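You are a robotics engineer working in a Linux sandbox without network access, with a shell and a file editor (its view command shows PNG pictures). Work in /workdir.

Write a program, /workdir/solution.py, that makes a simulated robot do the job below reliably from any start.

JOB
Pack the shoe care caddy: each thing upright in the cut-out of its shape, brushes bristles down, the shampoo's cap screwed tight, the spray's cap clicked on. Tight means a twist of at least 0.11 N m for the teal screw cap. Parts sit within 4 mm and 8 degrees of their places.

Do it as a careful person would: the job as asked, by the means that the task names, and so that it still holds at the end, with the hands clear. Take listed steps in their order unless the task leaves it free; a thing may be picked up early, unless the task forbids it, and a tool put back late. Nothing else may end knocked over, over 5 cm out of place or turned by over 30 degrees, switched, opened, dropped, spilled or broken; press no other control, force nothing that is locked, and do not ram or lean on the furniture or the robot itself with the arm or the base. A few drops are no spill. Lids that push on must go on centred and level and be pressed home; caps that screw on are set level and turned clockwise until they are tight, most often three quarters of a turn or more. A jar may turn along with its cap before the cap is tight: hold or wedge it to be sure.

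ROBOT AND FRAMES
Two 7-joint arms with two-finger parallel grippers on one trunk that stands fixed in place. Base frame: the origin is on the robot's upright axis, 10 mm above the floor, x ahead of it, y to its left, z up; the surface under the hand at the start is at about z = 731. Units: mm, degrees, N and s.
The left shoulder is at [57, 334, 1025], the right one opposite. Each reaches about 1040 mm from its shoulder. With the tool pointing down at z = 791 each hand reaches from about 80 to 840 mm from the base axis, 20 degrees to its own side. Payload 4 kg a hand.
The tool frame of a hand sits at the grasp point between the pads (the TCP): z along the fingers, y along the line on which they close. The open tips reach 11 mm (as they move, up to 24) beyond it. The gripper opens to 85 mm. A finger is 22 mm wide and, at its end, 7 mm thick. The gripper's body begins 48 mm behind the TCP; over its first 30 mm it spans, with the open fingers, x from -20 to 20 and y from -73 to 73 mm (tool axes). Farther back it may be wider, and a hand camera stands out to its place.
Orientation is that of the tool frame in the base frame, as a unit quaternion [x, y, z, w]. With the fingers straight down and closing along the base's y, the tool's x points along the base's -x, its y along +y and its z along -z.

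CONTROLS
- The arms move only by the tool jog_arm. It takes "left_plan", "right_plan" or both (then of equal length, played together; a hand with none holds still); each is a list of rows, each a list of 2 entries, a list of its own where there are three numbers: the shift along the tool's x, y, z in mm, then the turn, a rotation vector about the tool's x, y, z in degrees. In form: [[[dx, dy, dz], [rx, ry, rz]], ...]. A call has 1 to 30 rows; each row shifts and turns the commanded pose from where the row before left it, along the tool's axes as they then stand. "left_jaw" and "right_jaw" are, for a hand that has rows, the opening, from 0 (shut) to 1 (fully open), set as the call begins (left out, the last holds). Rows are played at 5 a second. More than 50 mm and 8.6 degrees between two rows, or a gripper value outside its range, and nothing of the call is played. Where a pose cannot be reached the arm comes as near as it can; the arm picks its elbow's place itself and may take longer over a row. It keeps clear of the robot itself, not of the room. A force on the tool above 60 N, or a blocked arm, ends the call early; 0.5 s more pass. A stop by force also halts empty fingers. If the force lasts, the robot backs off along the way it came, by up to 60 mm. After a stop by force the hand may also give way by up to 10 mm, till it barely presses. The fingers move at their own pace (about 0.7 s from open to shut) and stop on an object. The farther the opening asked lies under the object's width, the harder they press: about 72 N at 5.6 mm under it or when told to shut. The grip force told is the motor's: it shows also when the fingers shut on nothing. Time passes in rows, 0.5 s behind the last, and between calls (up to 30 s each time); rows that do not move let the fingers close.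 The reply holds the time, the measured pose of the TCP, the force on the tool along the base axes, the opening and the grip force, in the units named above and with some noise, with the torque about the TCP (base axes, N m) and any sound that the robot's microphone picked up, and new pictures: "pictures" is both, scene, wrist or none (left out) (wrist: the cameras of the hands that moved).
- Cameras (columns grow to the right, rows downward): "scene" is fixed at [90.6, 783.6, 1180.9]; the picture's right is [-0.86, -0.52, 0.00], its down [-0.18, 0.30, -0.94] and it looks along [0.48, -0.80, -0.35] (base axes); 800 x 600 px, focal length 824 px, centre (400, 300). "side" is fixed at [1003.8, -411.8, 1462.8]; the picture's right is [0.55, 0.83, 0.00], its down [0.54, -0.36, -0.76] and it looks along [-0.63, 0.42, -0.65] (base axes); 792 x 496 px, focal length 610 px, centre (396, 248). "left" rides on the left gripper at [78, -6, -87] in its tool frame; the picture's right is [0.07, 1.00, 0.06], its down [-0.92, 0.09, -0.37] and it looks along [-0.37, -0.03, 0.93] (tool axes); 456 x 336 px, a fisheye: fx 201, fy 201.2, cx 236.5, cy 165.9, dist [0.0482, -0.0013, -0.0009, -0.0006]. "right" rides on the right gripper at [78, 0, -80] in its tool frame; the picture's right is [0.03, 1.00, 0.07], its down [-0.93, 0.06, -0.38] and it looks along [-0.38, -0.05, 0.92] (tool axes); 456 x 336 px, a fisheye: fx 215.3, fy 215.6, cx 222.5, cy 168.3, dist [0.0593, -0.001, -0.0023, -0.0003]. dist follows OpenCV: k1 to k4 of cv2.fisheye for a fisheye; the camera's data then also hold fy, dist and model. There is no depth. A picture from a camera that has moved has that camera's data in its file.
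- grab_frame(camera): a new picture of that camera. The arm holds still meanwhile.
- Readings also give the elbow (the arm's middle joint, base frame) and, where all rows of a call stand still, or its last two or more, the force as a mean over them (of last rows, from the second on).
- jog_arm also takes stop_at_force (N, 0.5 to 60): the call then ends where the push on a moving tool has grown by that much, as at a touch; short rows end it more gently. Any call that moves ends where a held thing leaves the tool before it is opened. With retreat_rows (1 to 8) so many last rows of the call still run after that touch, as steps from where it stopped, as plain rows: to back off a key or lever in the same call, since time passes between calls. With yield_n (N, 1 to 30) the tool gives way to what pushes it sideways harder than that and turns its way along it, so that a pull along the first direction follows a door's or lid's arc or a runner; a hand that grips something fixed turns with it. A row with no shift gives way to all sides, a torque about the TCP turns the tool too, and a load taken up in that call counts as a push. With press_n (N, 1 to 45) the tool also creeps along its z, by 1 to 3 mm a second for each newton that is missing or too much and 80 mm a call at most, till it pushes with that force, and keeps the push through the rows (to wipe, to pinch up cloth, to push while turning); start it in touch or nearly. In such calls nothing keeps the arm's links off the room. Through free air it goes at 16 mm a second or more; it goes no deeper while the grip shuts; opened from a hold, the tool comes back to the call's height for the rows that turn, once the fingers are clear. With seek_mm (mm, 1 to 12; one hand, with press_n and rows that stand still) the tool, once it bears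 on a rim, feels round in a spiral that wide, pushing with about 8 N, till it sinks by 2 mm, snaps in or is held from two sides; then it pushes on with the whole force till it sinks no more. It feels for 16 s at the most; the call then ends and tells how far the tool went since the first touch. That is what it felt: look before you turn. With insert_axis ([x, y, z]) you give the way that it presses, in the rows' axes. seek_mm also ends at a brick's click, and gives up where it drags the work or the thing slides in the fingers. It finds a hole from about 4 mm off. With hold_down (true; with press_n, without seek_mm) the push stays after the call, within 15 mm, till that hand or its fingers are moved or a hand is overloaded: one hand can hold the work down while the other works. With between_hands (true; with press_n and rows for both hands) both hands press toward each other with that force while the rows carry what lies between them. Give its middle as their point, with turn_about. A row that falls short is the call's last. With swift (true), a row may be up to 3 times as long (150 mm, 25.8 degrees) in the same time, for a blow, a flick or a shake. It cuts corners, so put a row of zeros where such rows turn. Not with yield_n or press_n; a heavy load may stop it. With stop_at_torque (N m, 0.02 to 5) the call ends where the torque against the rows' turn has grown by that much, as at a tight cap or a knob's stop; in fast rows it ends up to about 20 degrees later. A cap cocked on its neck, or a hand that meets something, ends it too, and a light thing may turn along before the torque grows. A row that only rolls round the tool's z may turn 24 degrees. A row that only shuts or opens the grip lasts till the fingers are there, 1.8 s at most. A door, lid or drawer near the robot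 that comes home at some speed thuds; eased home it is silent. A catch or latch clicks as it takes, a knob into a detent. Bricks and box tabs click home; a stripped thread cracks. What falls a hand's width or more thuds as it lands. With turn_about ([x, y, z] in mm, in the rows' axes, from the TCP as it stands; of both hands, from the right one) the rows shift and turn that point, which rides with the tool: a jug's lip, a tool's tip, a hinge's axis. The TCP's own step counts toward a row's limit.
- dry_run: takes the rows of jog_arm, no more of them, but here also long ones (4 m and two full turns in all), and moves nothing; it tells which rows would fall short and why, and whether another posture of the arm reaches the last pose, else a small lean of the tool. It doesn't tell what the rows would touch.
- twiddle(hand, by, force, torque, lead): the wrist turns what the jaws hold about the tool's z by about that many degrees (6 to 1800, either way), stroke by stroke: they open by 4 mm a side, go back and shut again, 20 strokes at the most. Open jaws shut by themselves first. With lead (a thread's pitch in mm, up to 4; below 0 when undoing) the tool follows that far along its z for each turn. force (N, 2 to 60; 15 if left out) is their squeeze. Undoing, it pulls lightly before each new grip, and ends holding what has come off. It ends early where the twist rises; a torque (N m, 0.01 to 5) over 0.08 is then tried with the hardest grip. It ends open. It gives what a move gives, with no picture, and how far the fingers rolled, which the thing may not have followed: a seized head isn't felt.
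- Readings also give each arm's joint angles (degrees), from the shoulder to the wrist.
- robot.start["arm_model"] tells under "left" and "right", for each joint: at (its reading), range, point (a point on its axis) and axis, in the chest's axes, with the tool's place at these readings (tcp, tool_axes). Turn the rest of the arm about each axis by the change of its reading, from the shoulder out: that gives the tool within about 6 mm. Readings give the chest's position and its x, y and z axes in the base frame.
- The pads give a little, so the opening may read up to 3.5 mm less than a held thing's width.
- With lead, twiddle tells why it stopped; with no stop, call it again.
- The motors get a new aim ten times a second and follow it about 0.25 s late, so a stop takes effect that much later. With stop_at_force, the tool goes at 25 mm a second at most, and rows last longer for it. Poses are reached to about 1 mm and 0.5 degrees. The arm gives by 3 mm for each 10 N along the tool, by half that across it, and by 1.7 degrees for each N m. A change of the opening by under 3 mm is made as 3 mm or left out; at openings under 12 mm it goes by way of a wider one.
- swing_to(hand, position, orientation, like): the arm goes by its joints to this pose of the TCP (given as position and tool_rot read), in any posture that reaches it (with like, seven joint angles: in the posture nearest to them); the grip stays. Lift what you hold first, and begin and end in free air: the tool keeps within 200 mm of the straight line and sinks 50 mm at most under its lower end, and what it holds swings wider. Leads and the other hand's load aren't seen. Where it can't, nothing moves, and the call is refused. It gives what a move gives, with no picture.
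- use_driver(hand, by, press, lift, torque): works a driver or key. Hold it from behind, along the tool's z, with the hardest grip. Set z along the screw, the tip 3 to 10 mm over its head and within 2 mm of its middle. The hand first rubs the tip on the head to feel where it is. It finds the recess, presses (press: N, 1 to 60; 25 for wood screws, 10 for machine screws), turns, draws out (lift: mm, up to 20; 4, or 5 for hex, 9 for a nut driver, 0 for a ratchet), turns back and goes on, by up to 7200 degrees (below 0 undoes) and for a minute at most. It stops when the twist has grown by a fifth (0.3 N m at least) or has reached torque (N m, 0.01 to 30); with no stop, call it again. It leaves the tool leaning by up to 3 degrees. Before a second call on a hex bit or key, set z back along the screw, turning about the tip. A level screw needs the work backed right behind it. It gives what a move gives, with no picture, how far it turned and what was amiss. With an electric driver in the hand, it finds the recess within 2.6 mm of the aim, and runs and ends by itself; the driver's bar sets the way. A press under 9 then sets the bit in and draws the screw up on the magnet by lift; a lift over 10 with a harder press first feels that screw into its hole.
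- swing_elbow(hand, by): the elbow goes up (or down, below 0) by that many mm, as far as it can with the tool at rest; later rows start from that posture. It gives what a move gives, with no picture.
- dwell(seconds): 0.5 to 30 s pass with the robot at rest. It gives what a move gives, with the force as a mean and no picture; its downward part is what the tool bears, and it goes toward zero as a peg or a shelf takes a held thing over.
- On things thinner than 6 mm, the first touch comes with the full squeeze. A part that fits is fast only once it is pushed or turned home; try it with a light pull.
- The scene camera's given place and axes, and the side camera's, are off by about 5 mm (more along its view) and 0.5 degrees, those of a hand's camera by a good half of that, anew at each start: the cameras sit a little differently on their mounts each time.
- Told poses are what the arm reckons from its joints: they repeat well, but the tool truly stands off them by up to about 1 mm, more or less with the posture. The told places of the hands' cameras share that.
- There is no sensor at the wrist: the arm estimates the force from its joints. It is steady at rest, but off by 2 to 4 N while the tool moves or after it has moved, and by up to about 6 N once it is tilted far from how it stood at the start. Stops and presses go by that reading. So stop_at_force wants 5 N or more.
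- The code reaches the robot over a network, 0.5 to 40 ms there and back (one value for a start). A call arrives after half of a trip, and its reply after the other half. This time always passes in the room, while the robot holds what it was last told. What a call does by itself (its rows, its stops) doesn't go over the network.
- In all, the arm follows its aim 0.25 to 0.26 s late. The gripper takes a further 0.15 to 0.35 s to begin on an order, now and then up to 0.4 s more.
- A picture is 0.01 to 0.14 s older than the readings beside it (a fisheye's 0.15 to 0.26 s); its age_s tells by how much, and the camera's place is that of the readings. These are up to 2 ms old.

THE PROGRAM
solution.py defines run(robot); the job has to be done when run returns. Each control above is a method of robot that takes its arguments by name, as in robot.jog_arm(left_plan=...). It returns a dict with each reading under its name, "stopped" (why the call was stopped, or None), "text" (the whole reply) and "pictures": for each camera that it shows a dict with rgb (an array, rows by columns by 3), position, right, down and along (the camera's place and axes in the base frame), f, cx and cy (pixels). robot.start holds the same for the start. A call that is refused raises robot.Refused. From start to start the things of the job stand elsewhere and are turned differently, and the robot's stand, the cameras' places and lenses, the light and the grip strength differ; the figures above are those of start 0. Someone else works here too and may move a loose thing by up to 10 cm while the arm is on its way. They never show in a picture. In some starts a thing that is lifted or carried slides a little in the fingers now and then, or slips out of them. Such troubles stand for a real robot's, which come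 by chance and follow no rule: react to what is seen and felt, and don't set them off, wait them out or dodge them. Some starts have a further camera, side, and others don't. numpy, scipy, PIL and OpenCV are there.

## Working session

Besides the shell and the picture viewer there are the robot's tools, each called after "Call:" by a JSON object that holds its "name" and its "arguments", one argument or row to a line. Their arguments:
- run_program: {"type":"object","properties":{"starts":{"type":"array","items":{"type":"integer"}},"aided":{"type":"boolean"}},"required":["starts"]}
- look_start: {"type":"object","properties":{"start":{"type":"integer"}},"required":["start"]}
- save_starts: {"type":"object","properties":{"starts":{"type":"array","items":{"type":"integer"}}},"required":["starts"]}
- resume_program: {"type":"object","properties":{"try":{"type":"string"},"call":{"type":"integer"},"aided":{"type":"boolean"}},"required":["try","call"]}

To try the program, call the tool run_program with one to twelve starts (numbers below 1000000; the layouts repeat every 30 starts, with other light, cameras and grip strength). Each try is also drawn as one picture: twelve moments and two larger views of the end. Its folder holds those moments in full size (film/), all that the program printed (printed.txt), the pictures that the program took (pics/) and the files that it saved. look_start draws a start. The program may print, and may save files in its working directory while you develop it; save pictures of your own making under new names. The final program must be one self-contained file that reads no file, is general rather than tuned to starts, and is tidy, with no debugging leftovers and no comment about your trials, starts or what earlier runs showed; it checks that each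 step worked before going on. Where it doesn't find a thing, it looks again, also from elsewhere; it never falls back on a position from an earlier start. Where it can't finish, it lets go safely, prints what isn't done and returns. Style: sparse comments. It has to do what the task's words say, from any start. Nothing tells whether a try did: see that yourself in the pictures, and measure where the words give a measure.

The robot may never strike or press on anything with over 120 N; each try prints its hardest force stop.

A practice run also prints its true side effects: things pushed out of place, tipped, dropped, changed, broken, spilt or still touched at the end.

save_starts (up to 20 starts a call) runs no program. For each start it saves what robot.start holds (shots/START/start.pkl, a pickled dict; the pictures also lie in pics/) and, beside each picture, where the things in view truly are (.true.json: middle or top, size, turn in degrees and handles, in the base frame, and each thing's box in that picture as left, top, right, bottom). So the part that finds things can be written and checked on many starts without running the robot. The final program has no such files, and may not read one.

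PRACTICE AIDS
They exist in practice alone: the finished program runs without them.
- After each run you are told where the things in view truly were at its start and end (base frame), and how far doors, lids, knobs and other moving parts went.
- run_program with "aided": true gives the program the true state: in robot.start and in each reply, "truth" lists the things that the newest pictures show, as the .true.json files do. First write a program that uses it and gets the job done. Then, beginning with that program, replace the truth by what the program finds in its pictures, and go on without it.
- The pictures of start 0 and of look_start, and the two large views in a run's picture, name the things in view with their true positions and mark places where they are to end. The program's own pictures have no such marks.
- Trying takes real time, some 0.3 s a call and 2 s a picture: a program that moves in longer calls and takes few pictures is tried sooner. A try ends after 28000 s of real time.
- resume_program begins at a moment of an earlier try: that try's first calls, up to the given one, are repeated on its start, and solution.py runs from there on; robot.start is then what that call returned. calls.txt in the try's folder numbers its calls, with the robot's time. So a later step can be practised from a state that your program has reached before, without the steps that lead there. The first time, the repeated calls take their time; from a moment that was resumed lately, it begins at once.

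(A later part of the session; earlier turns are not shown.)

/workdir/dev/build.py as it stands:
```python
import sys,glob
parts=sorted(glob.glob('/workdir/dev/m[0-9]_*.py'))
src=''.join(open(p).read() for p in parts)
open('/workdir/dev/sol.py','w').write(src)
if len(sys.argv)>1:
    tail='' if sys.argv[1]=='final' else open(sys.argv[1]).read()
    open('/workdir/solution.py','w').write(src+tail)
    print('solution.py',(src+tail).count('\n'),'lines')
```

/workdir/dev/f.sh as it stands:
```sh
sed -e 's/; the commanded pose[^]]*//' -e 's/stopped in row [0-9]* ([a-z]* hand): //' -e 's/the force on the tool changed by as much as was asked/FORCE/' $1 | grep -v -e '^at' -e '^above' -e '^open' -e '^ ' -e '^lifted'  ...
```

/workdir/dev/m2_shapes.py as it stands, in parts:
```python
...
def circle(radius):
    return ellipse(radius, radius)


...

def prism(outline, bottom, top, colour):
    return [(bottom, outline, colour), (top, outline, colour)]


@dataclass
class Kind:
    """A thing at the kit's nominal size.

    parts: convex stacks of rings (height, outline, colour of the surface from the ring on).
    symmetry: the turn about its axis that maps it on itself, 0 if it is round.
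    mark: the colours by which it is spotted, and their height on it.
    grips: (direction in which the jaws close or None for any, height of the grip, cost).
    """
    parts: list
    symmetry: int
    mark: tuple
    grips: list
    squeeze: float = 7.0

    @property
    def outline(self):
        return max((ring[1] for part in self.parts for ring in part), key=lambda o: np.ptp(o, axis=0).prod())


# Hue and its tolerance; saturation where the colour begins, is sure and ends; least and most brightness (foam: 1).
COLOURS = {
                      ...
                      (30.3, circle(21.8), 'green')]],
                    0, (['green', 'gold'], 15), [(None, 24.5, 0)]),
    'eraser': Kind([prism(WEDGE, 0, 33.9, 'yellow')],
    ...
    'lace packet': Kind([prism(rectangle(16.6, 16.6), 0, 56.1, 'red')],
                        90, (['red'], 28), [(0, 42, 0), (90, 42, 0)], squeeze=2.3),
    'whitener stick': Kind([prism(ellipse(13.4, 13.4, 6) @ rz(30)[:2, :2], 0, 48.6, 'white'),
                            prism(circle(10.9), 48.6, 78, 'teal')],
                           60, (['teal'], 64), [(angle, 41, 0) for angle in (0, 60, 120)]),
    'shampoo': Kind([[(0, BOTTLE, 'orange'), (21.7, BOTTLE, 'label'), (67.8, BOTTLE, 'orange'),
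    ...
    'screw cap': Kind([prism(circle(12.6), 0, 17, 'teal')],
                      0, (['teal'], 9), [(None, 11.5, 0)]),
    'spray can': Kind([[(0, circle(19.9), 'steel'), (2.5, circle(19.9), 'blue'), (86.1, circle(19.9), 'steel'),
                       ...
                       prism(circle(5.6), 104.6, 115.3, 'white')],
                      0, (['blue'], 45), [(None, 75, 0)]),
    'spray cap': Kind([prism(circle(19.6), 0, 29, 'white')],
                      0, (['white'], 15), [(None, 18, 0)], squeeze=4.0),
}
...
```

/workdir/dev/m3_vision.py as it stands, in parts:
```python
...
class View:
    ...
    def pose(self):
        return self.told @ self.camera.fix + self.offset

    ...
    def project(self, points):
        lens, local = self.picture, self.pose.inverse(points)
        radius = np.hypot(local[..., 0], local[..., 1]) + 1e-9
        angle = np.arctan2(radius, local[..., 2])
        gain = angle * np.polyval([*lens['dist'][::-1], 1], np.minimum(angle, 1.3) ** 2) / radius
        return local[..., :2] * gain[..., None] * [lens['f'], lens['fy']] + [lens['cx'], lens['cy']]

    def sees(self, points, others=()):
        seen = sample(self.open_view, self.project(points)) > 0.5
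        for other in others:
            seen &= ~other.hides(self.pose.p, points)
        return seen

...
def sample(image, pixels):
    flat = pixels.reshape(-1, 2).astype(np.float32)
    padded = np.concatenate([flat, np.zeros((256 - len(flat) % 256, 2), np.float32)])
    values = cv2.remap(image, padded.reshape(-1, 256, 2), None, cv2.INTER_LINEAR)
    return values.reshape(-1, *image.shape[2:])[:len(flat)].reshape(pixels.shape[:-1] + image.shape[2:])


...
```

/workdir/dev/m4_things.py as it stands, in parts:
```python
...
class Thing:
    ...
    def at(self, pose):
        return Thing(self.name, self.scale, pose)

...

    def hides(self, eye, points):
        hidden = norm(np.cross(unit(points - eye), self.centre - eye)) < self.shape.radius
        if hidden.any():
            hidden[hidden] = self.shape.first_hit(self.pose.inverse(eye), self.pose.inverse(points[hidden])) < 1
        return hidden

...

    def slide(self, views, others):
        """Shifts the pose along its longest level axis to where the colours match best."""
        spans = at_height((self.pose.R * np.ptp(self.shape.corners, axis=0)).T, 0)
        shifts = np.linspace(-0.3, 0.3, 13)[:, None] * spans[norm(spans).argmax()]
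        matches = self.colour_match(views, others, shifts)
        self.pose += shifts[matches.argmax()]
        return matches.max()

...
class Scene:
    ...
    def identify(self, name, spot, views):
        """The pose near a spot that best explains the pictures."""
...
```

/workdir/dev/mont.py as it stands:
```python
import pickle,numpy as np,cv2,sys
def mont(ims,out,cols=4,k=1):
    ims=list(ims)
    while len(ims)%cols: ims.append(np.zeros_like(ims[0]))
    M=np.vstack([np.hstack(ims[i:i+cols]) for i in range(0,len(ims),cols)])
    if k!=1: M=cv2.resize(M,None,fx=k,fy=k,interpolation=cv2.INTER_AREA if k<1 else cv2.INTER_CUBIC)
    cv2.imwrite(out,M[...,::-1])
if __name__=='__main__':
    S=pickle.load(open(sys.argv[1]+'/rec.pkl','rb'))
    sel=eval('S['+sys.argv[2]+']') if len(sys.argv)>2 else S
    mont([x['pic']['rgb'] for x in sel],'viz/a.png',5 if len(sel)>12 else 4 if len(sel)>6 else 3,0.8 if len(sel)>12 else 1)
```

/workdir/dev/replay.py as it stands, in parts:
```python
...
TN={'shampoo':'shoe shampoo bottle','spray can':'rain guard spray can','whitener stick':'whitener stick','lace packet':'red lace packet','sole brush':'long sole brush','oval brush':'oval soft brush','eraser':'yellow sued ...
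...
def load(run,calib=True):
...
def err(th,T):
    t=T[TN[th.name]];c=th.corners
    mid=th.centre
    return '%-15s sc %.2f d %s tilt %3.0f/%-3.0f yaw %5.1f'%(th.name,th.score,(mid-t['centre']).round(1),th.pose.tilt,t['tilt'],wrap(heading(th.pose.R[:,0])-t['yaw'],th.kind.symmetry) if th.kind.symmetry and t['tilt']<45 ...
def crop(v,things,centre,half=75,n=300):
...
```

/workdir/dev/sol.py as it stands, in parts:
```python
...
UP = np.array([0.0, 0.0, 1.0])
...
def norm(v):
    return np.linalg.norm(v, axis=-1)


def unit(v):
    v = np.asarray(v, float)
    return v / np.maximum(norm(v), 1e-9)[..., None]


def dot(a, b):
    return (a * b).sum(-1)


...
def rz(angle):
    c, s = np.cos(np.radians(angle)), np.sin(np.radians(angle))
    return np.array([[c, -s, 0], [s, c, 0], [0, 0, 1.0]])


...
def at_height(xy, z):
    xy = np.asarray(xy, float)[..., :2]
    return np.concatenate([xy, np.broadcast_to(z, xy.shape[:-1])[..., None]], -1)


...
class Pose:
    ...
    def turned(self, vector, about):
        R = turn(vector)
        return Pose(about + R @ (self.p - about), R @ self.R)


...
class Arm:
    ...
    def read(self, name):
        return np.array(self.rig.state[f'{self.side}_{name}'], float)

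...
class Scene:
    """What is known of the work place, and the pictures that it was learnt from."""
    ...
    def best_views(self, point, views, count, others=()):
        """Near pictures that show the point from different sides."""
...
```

```bash
cd /workdir && export OMP_NUM_THREADS=1 && sh dev/f.sh runs/007_start0/printed.txt | cut -c1-250 | head -70; python - <<'E'
import pickle,sys
sys.path.insert(0,'dev')
from mont import mont
S=pickle.load(open('runs/006_start0/shots.pkl','rb'))
print([(x['cam'],x['tag']) for x in S if x['cam']!='scene'])
mont([x['pic']['rgb'] for x in S if x['tag']=='above'],'viz/a.png',4,1)
E
```

```text
grip [392.5, 175.4, 787.4] yaw -90.2 F [0.5, -1.0, 1.6] T [0.19, 0.17, 0.05] w 55.1 68.7 t 13.9 []
down [531.5, -86.4, 799.9] yaw -90.2 F [-0.1, -1.6, 1.9] T [0.35, -0.04, 0.04] w 55.1 68.7 t 22.4 ["FORCE]
rest [531.5, -86.5, 799.9] yaw -90.2 F [0.0, -1.5, 2.1] T [0.35, -0.03, 0.04] w 55.1 68.8 t 23.5 []
foot 13.477073170885319
TRUE leather wax tin [532.0, -86.0, 771.0] -157.0 0 [756.0, 787.0] caddy [548.0, 15.0, 758.0] -77.0 bottle 164.0
grip [656.7, 185.0, 791.9] yaw 126.3 F [-0.5, -1.2, 1.4] T [0.19, 0.04, -0.04] w 32.3 70.1 t 35.4 []
down [529.5, 93.8, 805.5] yaw -77.1 F [-0.1, -1.0, 1.3] T [0.3, -0.05, 0.12] w 31.9 71.0 t 45.9 ["FORCE]
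rest [529.6, 93.7, 805.5] yaw -77.1 F [-0.2, -1.3, 1.1] T [0.34, -0.04, 0.12] w 31.9 70.7 t 47.0 []
foot 13.466782290176297
TRUE oval soft brush [530.0, 93.0, 774.0] -77.0 0 [756.0, 793.0] caddy [548.0, 15.0, 758.0] -77.0 bottle 164.0
grip [603.6, 334.2, 821.4] yaw 163.9 F [0.1, 0.0, 2.3] T [0.13, 0.07, 0.04] w 28.9 67.0 t 56.6 []
down [578.6, 118.4, 838.5] yaw -76.7 F [0.7, -1.5, 2.7] T [0.0, 0.08, 0.05] w 28.9 67.3 t 66.2 ["FORCE]
rest [578.4, 118.6, 838.6] yaw -76.8 F [1.6, -3.4, 2.2] T [0.05, -0.01, 0.04] w 28.9 66.9 t 67.3 []
foot 16.37961919785846
TRUE shoe shampoo bottle [578.0, 120.0, 807.0] -77.0 0 [756.0, 858.0] caddy [548.0, 15.0, 758.0] -77.0 bottle -77.0
grip [415.2, -35.1, 772.4] yaw -90.0 F [-0.3, -0.2, 1.0] T [0.21, -0.02, 0.04] w 27.0 70.1 t 75.1 []
down [578.1, 119.3, 881.1] yaw -59.9 F [0.2, -2.0, 3.0] T [0.3, 0.04, 0.0] w 27.0 70.9 t 82.7 ["FORCE]
cap foot under top 6.4193600065990495
rest [578.2, 119.3, 881.1] yaw -59.9 F [0.1, -2.1, 2.7] T [0.33, 0.05, 0.0] w 27.0 70.7 t 83.8 []
TRUE teal screw cap [578.0, 120.0, 861.0] -93.0 0 [852.0, 871.0] caddy [548.0, 15.0, 758.0] -77.0 bottle -76.0
turn [578.6, 119.1, 880.8] yaw -90.3 F [-0.7, -0.9, 4.0] T [0.16, -0.1, 0.05] w 27.0 70.2 t 86.8 []
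turn [578.4, 119.2, 880.8] yaw -97.9 F [-1.0, 0.2, 1.4] T [0.21, -0.24, 0.1] w 27.0 70.2 t 87.8 ['the torque grew by the amount asked]
TRUE teal screw cap [578.0, 119.0, 861.0] -131.0 0 [852.0, 870.0] caddy [548.0, 15.0, 758.0] -77.0 bottle -78.0
twiddle [579.3, 118.7, 878.1] yaw 42.2 F [-0.5, -0.6, 0.2] T [0.08, -0.03, 0.1] w 39.1 0.0 t 110.9 ['fingers rolled: 400.0', 'strokes: 3']
TRUE teal screw cap [578.0, 119.0, 858.0] -171.0 0 [848.0, 867.0] caddy [548.0, 15.0, 758.0] -77.0 bottle -79.0
TRUE teal screw cap [578.0, 119.0, 858.0] -171.0 0 [848.0, 867.0] caddy [548.0, 15.0, 758.0] -77.0 bottle -79.0
grip [355.9, -144.4, 800.4] yaw -169.9 F [-2.5, 0.1, 0.8] T [-0.11, -0.27, 0.22] w 30.8 37.0 t 126.3 ['heard: crack']
down [622.8, -73.6, 813.0] yaw -76.7 F [-1.0, -0.6, 1.9] T [0.01, -0.06, 0.17] w 30.8 37.6 t 135.7 ["FORCE]
rest [622.9, -73.5, 813.0] yaw -76.7 F [-0.9, -0.5, 1.7] T [0.02, -0.05, 0.17] w 30.8 37.4 t 136.8 []
foot 13.2516457435637
TRUE red lace packet [623.0, -73.0, 784.0] -77.0 0 [756.0, 813.0] caddy [548.0, 15.0, 758.0] -77.0 bottle -79.0
grip [605.5, -196.2, 836.2] yaw -90.0 F [-2.6, 0.4, 1.6] T [-0.11, -0.43, 0.05] w 40.3 70.0 t 146.1 []
down [596.1, 44.9, 848.6] yaw -77.0 F [-1.0, -0.4, 3.8] T [-0.09, -0.14, 0.13] w 40.3 69.5 t 154.6 ["FORCE]
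rest [596.2, 44.9, 848.6] yaw -77.0 F [-1.0, 0.1, 3.8] T [-0.09, -0.13, 0.13] w 40.3 69.9 t 155.7 []
foot 13.638573609655396
TRUE rain guard spray can [596.0, 46.0, 815.0] 3.0 0 [756.0, 874.0] caddy [548.0, 15.0, 758.0] -77.0 bottle -79.0
grip [523.3, -177.9, 777.7] yaw -89.8 F [-2.8, 0.6, 2.6] T [-0.26, -0.38, 0.16] w 39.5 43.3 t 164.2 []
down [596.2, 45.7, 885.0] yaw -77.1 F [-0.5, 0.3, 3.1] T [-0.01, -0.07, 0.22] w 41.4 71.6 t 174.5 ["FORCE]
cap foot under top 22.842542879296275
TRUE white spray cap [596.0, 46.0, 866.0] 176.0 1 [850.0, 882.0] caddy [548.0, 15.0, 758.0] -77.0 bottle -79.0
press 10 [596.3, 45.5, 883.5] yaw -77.1 F [-2.3, -0.4, 10.3] T [-0.25, -0.14, 0.11] w 41.4 72.1 t 176.1 ['heard: snap']
cap foot under top 24.342542879296275
TRUE white spray cap [596.0, 46.0, 865.0] 176.0 0 [849.0, 880.0] caddy [548.0, 15.0, 758.0] -77.0 bottle -79.0
press 20 [596.4, 45.6, 883.4] yaw -77.2 F [-2.4, -1.6, 20.3] T [-0.42, 0.16, 0.11] w 41.4 72.1 t 177.6 []
cap foot under top 24.442542879296298
TRUE white spray cap [596.0, 46.0, 865.0] 176.0 0 [849.0, 880.0] caddy [548.0, 15.0, 758.0] -77.0 bottle -79.0
press 30 [596.9, 45.9, 883.2] yaw -77.1 F [-5.2, -2.8, 30.3] T [-0.42, 0.34, 0.09] w 41.4 72.0 t 179.2 []
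cap foot under top 24.64254287929623
TRUE white spray cap [597.0, 47.0, 865.0] 176.0 0 [849.0, 880.0] caddy [548.0, 15.0, 758.0] -77.0 bottle -79.0
press 40 [597.8, 46.4, 882.9] yaw -77.2 F [-7.5, -4.1, 40.0] T [-0.48, 0.35, 0.12] w 41.4 71.5 t 180.7 []
cap foot under top 24.942542879296298
TRUE white spray cap [598.0, 47.0, 865.0] 176.0 0 [849.0, 880.0] caddy [548.0, 15.0, 758.0] -77.0 bottle -79.0
TRUE white spray cap [597.0, 46.0, 865.0] 176.0 0 [849.0, 880.0] caddy [548.0, 15.0, 758.0] -77.0 bottle -79.0
[('left', 'held'), ('left', 'above'), ('left', 'in'), ('left', 'held'), ('left', 'above'), ('left', 'in'), ('left', 'held'), ('left', 'above'), ('left', 'in'), ('left', 'held'), ('left', 'above'), ('left', 'turned'), ('right', 'held'), ('right', 'above'), ('right', 'in'), ('right', 'held'), ('right', 'above'), ('right', 'in'), ('right', 'held'), ('right', 'above'), ('right', 'pressed'), ('right', 'end')]
```

View /workdir/viz/a.png

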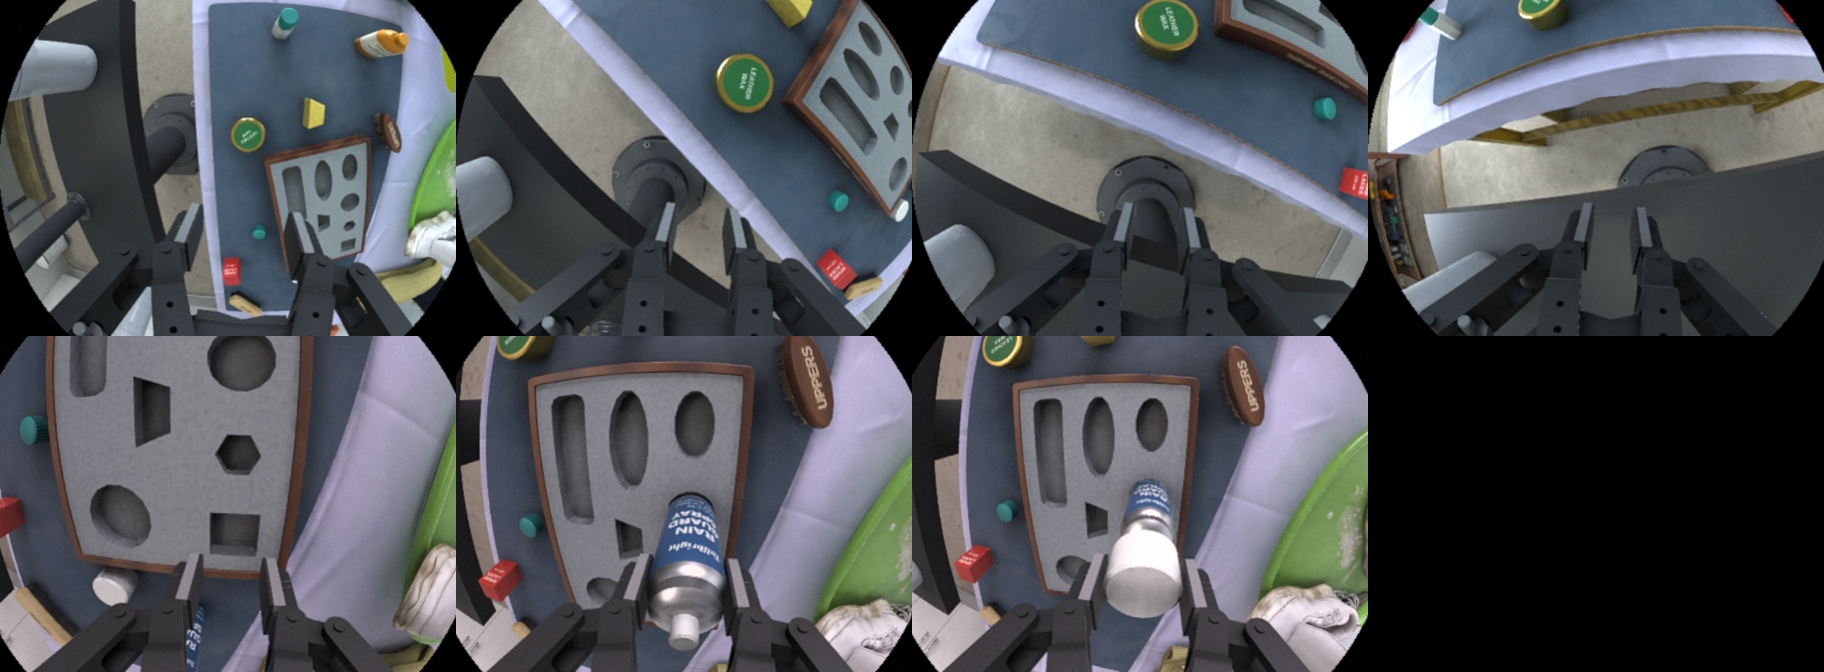

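```bash
cd /workdir && export OMP_NUM_THREADS=1 OPENBLAS_NUM_THREADS=1
cat > dev/t_ends.py <<'E'
from replay import *
ims=[]
for st,name in (('96','lace packet'),('113','lace packet'),('119','lace packet'),('91','lace packet'),('100','screw cap'),('91','screw cap')):
    views,cad,T,s=load('runs/012_start'+st)
    sc=Scene(cad,views[:18]); c=np.array(T[TN[name]]['centre'],float)
    ims+=[crop(v,[],c,50,220) for v in sc.best_views(c,views,7)]
    while len(ims)%7: ims.append(ims[-1]*0)
mont(ims,'viz/a.png',7)
E
python dev/build.py; python dev/t_ends.py; sh dev/f.sh runs/007_start28/printed.txt | cut -c1-200 | tail -42
```

```text
grip [583.4, 232.3, 842.3] yaw 107.0 F [4.1, 1.2, -0.5] T [0.0, 0.58, -0.07] w 29.3 43.1 t 56.4 []
down [578.1, 81.7, 856.3] yaw -88.1 F [2.5, 0.8, -1.2] T [-0.09, 0.45, -0.06] w 29.3 45.1 t 67.0 ["FORCE]
rest [578.2, 81.1, 856.6] yaw -88.1 F [1.9, 1.4, -1.9] T [-0.42, 0.24, 0.09] w 29.3 45.4 t 68.1 []
foot 14.393484091650407
TRUE shoe shampoo bottle [578.0, 82.0, 826.0] 92.0 0 [775.0, 878.0] caddy [528.0, -15.0, 777.0] -88.0 bottle 92.0
grip [370.1, -28.3, 796.9] yaw -90.5 F [2.4, 1.6, 12.8] T [-0.01, 0.67, -0.09] w 26.7 49.5 t 75.9 []
down [578.4, 80.8, 905.9] yaw -60.3 F [3.6, -0.4, -0.3] T [-0.09, 0.51, -0.1] w 26.7 48.9 t 83.3 ["FORCE]
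cap foot under top 1.6093330541267505
rest [578.4, 80.9, 905.9] yaw -60.3 F [3.9, 0.1, -0.3] T [-0.02, 0.51, -0.1] w 26.7 49.3 t 84.4 []
TRUE teal screw cap [578.0, 83.0, 881.0] 103.0 1 [871.0, 890.0] caddy [528.0, -15.0, 777.0] -88.0 bottle 94.0
turn [578.7, 81.0, 905.7] yaw -82.1 F [2.2, -0.2, -0.7] T [0.09, 0.29, -0.07] w 26.7 49.2 t 87.1 ['the torque grew by the amount asked]
TRUE teal screw cap [578.0, 83.0, 881.0] 81.0 0 [871.0, 890.0] caddy [528.0, -15.0, 777.0] -88.0 bottle 93.0
twiddle [577.8, 81.8, 902.8] yaw 58.0 F [2.2, 0.3, 0.4] T [0.04, 0.35, -0.1] w 39.2 0.1 t 110.5 ['fingers rolled: 400.0', 'strokes: 3']
TRUE teal screw cap [578.0, 82.0, 877.0] 42.0 0 [868.0, 887.0] caddy [528.0, -15.0, 777.0] -88.0 bottle 91.0
TRUE teal screw cap [578.0, 82.0, 877.0] 42.0 0 [868.0, 887.0] caddy [528.0, -15.0, 777.0] -88.0 bottle 91.0
grip [263.1, -416.7, 793.8] yaw -168.6 F [1.7, -0.3, 0.7] T [0.04, 0.2, -0.17] w 27.2 0.1 t 128.6 []
down [585.2, -116.0, 816.4] yaw -87.9 F [0.1, 1.1, 0.6] T [-0.01, -0.14, 0.1] w 27.2 0.1 t 138.1 []
rest [585.3, -115.9, 816.7] yaw -87.7 F [0.2, 1.1, 0.5] T [0.0, -0.14, 0.09] w 27.2 0.1 t 139.2 []
foot -2.028610744890784
TRUE red lace packet [262.0, -417.0, 35.0] 11.0 180 [6.0, 64.0] caddy [528.0, -15.0, 777.0] -88.0 bottle 91.0
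grip [509.0, -238.4, 854.7] yaw -89.9 F [0.5, 0.6, -0.2] T [-0.04, 0.1, -0.05] w 41.2 44.6 t 148.0 []
down [581.3, 4.6, 867.3] yaw -87.9 F [-0.2, 1.0, 1.3] T [-0.22, 0.02, 0.22] w 41.2 44.6 t 157.4 ["FORCE]
rest [581.4, 4.5, 867.3] yaw -87.9 F [-0.5, 1.1, 0.8] T [-0.22, 0.01, 0.21] w 41.2 44.5 t 158.6 []
foot 13.36790808441549
TRUE rain guard spray can [582.0, 5.0, 834.0] 18.0 0 [775.0, 893.0] caddy [528.0, -15.0, 777.0] -88.0 bottle 91.0
grip [553.2, -310.5, 795.9] yaw -90.3 F [0.7, -0.2, -0.5] T [0.08, 0.07, 0.03] w 40.0 31.8 t 166.9 []
down [581.9, 5.1, 903.7] yaw -88.1 F [0.3, -0.8, 0.5] T [0.19, 0.1, 0.14] w 42.0 43.5 t 177.0 ["FORCE]
cap foot under top 23.111769721474957
TRUE white spray cap [582.0, 6.0, 886.0] -67.0 0 [870.0, 901.0] caddy [528.0, -15.0, 777.0] -88.0 bottle 91.0
press 10 [581.9, 4.8, 902.1] yaw -88.1 F [-2.7, -1.2, 10.5] T [0.11, 0.19, 0.28] w 42.0 44.0 t 178.5 ['heard: snap']
cap foot under top 24.71176972147498
TRUE white spray cap [582.0, 5.0, 884.0] -67.0 0 [869.0, 900.0] caddy [528.0, -15.0, 777.0] -88.0 bottle 91.0
press 20 [582.2, 4.9, 902.0] yaw -88.1 F [-3.6, -1.5, 20.1] T [0.06, 0.4, 0.29] w 42.0 43.8 t 180.0 []
cap foot under top 24.811769721475002
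TRUE white spray cap [583.0, 5.0, 884.0] -67.0 0 [869.0, 900.0] caddy [528.0, -15.0, 777.0] -88.0 bottle 91.0
press 30 [582.3, 5.1, 901.6] yaw -88.1 F [-4.8, -2.2, 30.4] T [0.23, 0.35, 0.32] w 42.0 55.9 t 181.5 []
cap foot under top 25.21176972147498
TRUE white spray cap [583.0, 6.0, 884.0] -67.0 0 [868.0, 900.0] caddy [529.0, -15.0, 777.0] -88.0 bottle 91.0
press 40 [582.7, 5.1, 901.5] yaw -88.1 F [-6.5, -2.7, 40.0] T [0.26, 0.44, 0.32] w 42.0 56.4 t 183.1 []
cap foot under top 25.311769721475002
TRUE white spray cap [583.0, 6.0, 884.0] -67.0 0 [868.0, 900.0] caddy [529.0, -15.0, 777.0] -88.0 bottle 91.0
TRUE white spray cap [582.0, 5.0, 884.0] -67.0 0 [869.0, 900.0] caddy [529.0, -15.0, 777.0] -88.0 bottle 91.0
```

View /workdir/viz/a.png

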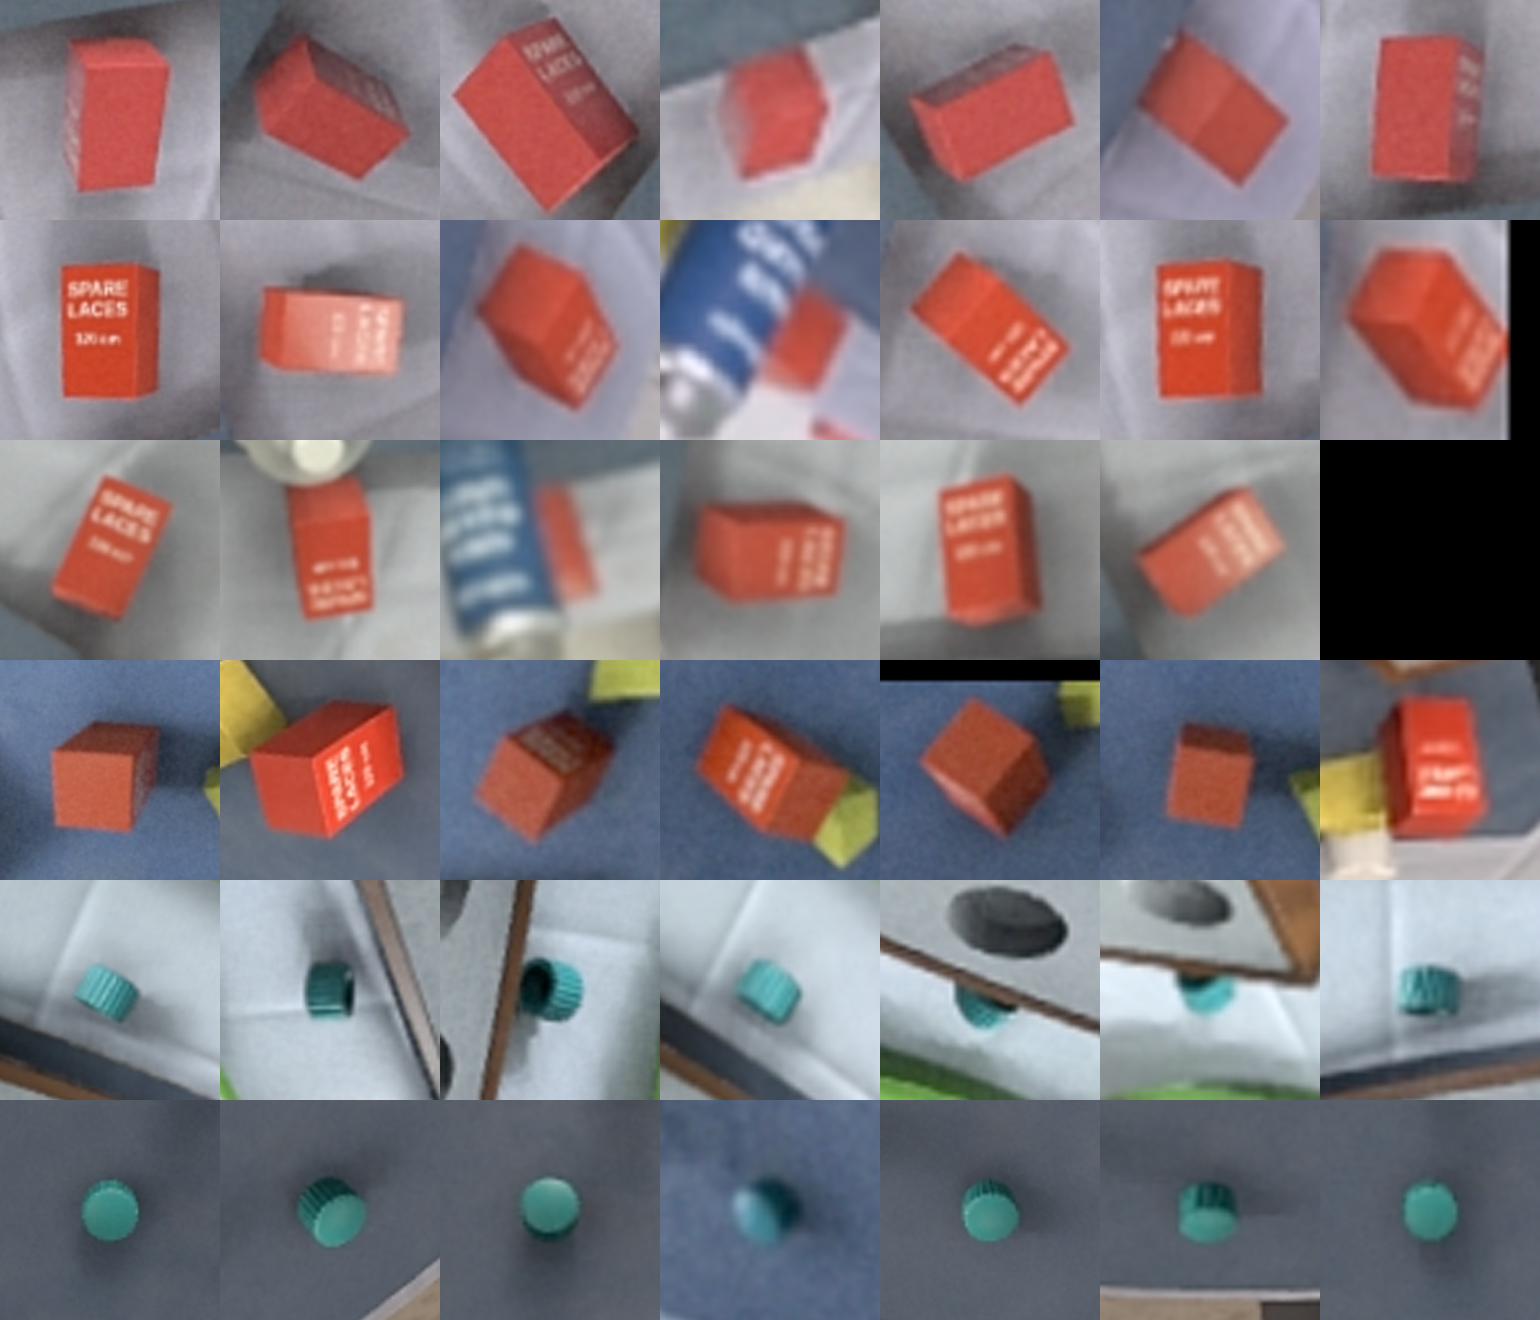

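```bash
cd /workdir && export OMP_NUM_THREADS=1 OPENBLAS_NUM_THREADS=1 && python - <<'E'
import re
p='dev/m2_shapes.py'; s=open(p).read()
s=s.replace('''def prism(outline, bottom, top, colour):
    return [(bottom, outline, colour), (top, outline, colour)]
''','''def prism(outline, bottom, top, colour):
    return [(bottom, outline, colour), (top, outline, colour)]


def mouth(radius):
    return [(at_height(np.concatenate([circle(radius * k)[::2] for k in (0.25, 0.5, 0.75, 1)]), 0), -UP)]


def lettering(half, bottom, top):
    patch = np.array(list(product([half], np.linspace(-0.7, 0.7, 10) * half, np.linspace(bottom, top, 14))))
    return [(patch @ rz(yaw).T, rz(yaw)[:, 0]) for yaw in (0, 90, 180, 270)]
''')
s=s.replace('''    grips: (direction in which the jaws close or None for any, height of the grip, cost).
    """''','''    grips: (direction in which the jaws close, height of the grip, cost).
    squeeze: how far the jaws are set under its width.
    uneven: patches (points, normal) whose pattern tells its two ends apart.
    """''')
s=s.replace('''    squeeze: float = 7.0

''','''    squeeze: float = 7.0
    uneven: list = ()

''')
s=s.replace("[(None, 24.5, 0)]","[(90, 24.5, 0)]").replace("[(0, 42, 0), (90, 42, 0)], squeeze=2.3)","[(90, 42, 0)], squeeze=2.3, uneven=lettering(16.6, 33, 51))")
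s=s.replace("[(angle, 41, 0) for angle in (0, 60, 120)])","[(0, 41, 0), (90, 66, 2)])")
s=s.replace("[(None, 11.5, 0)])","[(90, 11.5, 0)], uneven=mouth(10))").replace("[(None, 75, 0)]","[(90, 75, 0)]")
s=s.replace("[(None, 18, 0)], squeeze=4.0)","[(90, 18, 0)], squeeze=2.0, uneven=mouth(16.5))")
open(p,'w').write(s)
p='dev/m4_things.py'; s=open(p).read()
s=s.replace('''    def hides(self, eye, points):
        hidden = norm''','''    @property
    def flipped(self):
        return self.at(self.pose.turned(180 * self.pose.R[:, 1], self.centre))

    def hides(self, eye, points):
        hidden = norm''')
s=s.replace('''    def slide(self, views, others):''','''    def unevenness(self, views, others):
        """Above 0 if the patches that should show a pattern do, below 0 if they are plain."""
        total = 0.0
        for view, (patch, normal) in product(views, self.kind.uneven):
            points = self.pose(patch)
            way = view.pose.p - points.mean(0)
            facing = dot(self.pose.R @ normal, unit(way))
            if facing > 0.3 and view.sees(points, others).all():
                shade, trend = np.log(sample(view.rgb, view.project(points))[:, 1] + 0.05), np.c_[patch, np.ones(len(patch))]
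                spread = np.std(shade - trend @ np.linalg.lstsq(trend, shade, rcond=None)[0])
                if DEBUG: print('      facing %.2f d %.0f spread %.3f' % (facing, norm(way), spread))
                total += (min(spread, 0.2) - 0.06) * (facing * 200 / norm(way)) ** 2
        return total

    def slide(self, views, others):''')
open(p,'w').write(s)
E
cat > dev/t_ends.py <<'E'
from replay import *
for st,name in (('96','lace packet'),('113','lace packet'),('119','lace packet'),('91','lace packet'),('100','screw cap'),('91','screw cap'),('110','screw cap'),('91','spray cap'),('116','spray cap')):
    views,cad,T,s=load('runs/012_start'+st)
    sc=Scene(cad,views[:18]); c=np.array(T[TN[name]]['centre'],float)
    th=sc.identify(name,c,views); V=sc.best_views(c,views,5)
    sol.DEBUG='cap' in name or st=='96'
    print(st,err(th,T),th.pose.R[:,2]); print('  as is %.3f'%th.unevenness(V,[cad])); print('  flipped %.3f'%th.flipped.unevenness(V,[cad]))
E
python dev/build.py; python dev/t_ends.py
```

```text
96 lace packet     sc 0.73 d [ 0.6 -0.8  0.8] tilt  90/90  yaw   0.0 [0.07 1.   0.  ]
      facing 0.87 d 247 spread 0.024
      facing 0.34 d 299 spread 0.042
      facing 0.74 d 292 spread 0.029
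      facing 0.56 d 307 spread 0.086
      facing 0.78 d 303 spread 0.025
      facing 0.37 d 572 spread 0.019
      facing 0.90 d 340 spread 0.020
  as is -0.045
      facing 0.84 d 258 spread 0.023
      facing 0.33 d 313 spread 0.088
      facing 0.71 d 307 spread 0.028
      facing 0.55 d 310 spread 0.175
      facing 0.36 d 596 spread 0.044
      facing 0.88 d 348 spread 0.022
  flipped -0.016
113 lace packet     sc 0.72 d [-0.2  0.4 -0.8] tilt  90/90  yaw   0.0 [-0.5  -0.87  0.  ]
  as is 0.103
  flipped -0.017
119 lace packet     sc 0.74 d [ 0.  -0.1 -0.7] tilt  90/90  yaw   0.0 [-0.11  0.99 -0.  ]
  as is -0.005
  flipped 0.141
91 lace packet     sc 0.82 d [-0.2  0.4 -0. ] tilt   0/0   yaw   0.5 [0. 0. 1.]
  as is 0.058
  flipped 0.007
100 screw cap       sc 0.73 d [-0.5 -0.  -0.2] tilt  90/90  yaw   0.0 [-0.99  0.12 -0.  ]
  as is 0.000
      facing 0.70 d 325 spread 0.368
  flipped 0.026
91 screw cap       sc 0.81 d [-0.1  0.2 -0.1] tilt   0/0   yaw   0.0 [-0.  0.  1.]
  as is 0.000
      facing 0.95 d 209 spread 0.013
      facing 0.71 d 292 spread 0.037
      facing 0.94 d 333 spread 0.031
      facing 0.56 d 560 spread 0.056
      facing 0.88 d 227 spread 0.028
  flipped -0.074
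110 screw cap       sc 0.73 d [ 0.9 -0.6  0.9] tilt   0/0   yaw   0.0 [-0.  0.  1.]
  as is 0.000
      facing 0.88 d 220 spread 0.028
      facing 0.80 d 276 spread 0.010
      facing 0.89 d 351 spread 0.022
      facing 0.51 d 435 spread 0.056
      facing 0.71 d 311 spread 0.011
  flipped -0.057
91 spray cap       sc 0.80 d [-0.5  1.2 -0.6] tilt   0/0   yaw   0.0 [0. 0. 1.]
  as is 0.000
      facing 0.85 d 218 spread 0.020
      facing 0.75 d 304 spread 0.044
      facing 0.97 d 311 spread 0.040
      facing 0.37 d 543 spread 0.019
      facing 0.93 d 322 spread 0.041
  flipped -0.043
116 spray cap       sc 0.82 d [-0.2  0.7 -1.7] tilt   0/0   yaw   0.0 [0. 0. 1.]
  as is 0.000
      facing 0.85 d 211 spread 0.010
      facing 0.91 d 326 spread 0.010
      facing 0.91 d 329 spread 0.014
      facing 0.62 d 290 spread 0.025
      facing 0.76 d 557 spread 0.012
  flipped -0.072
```

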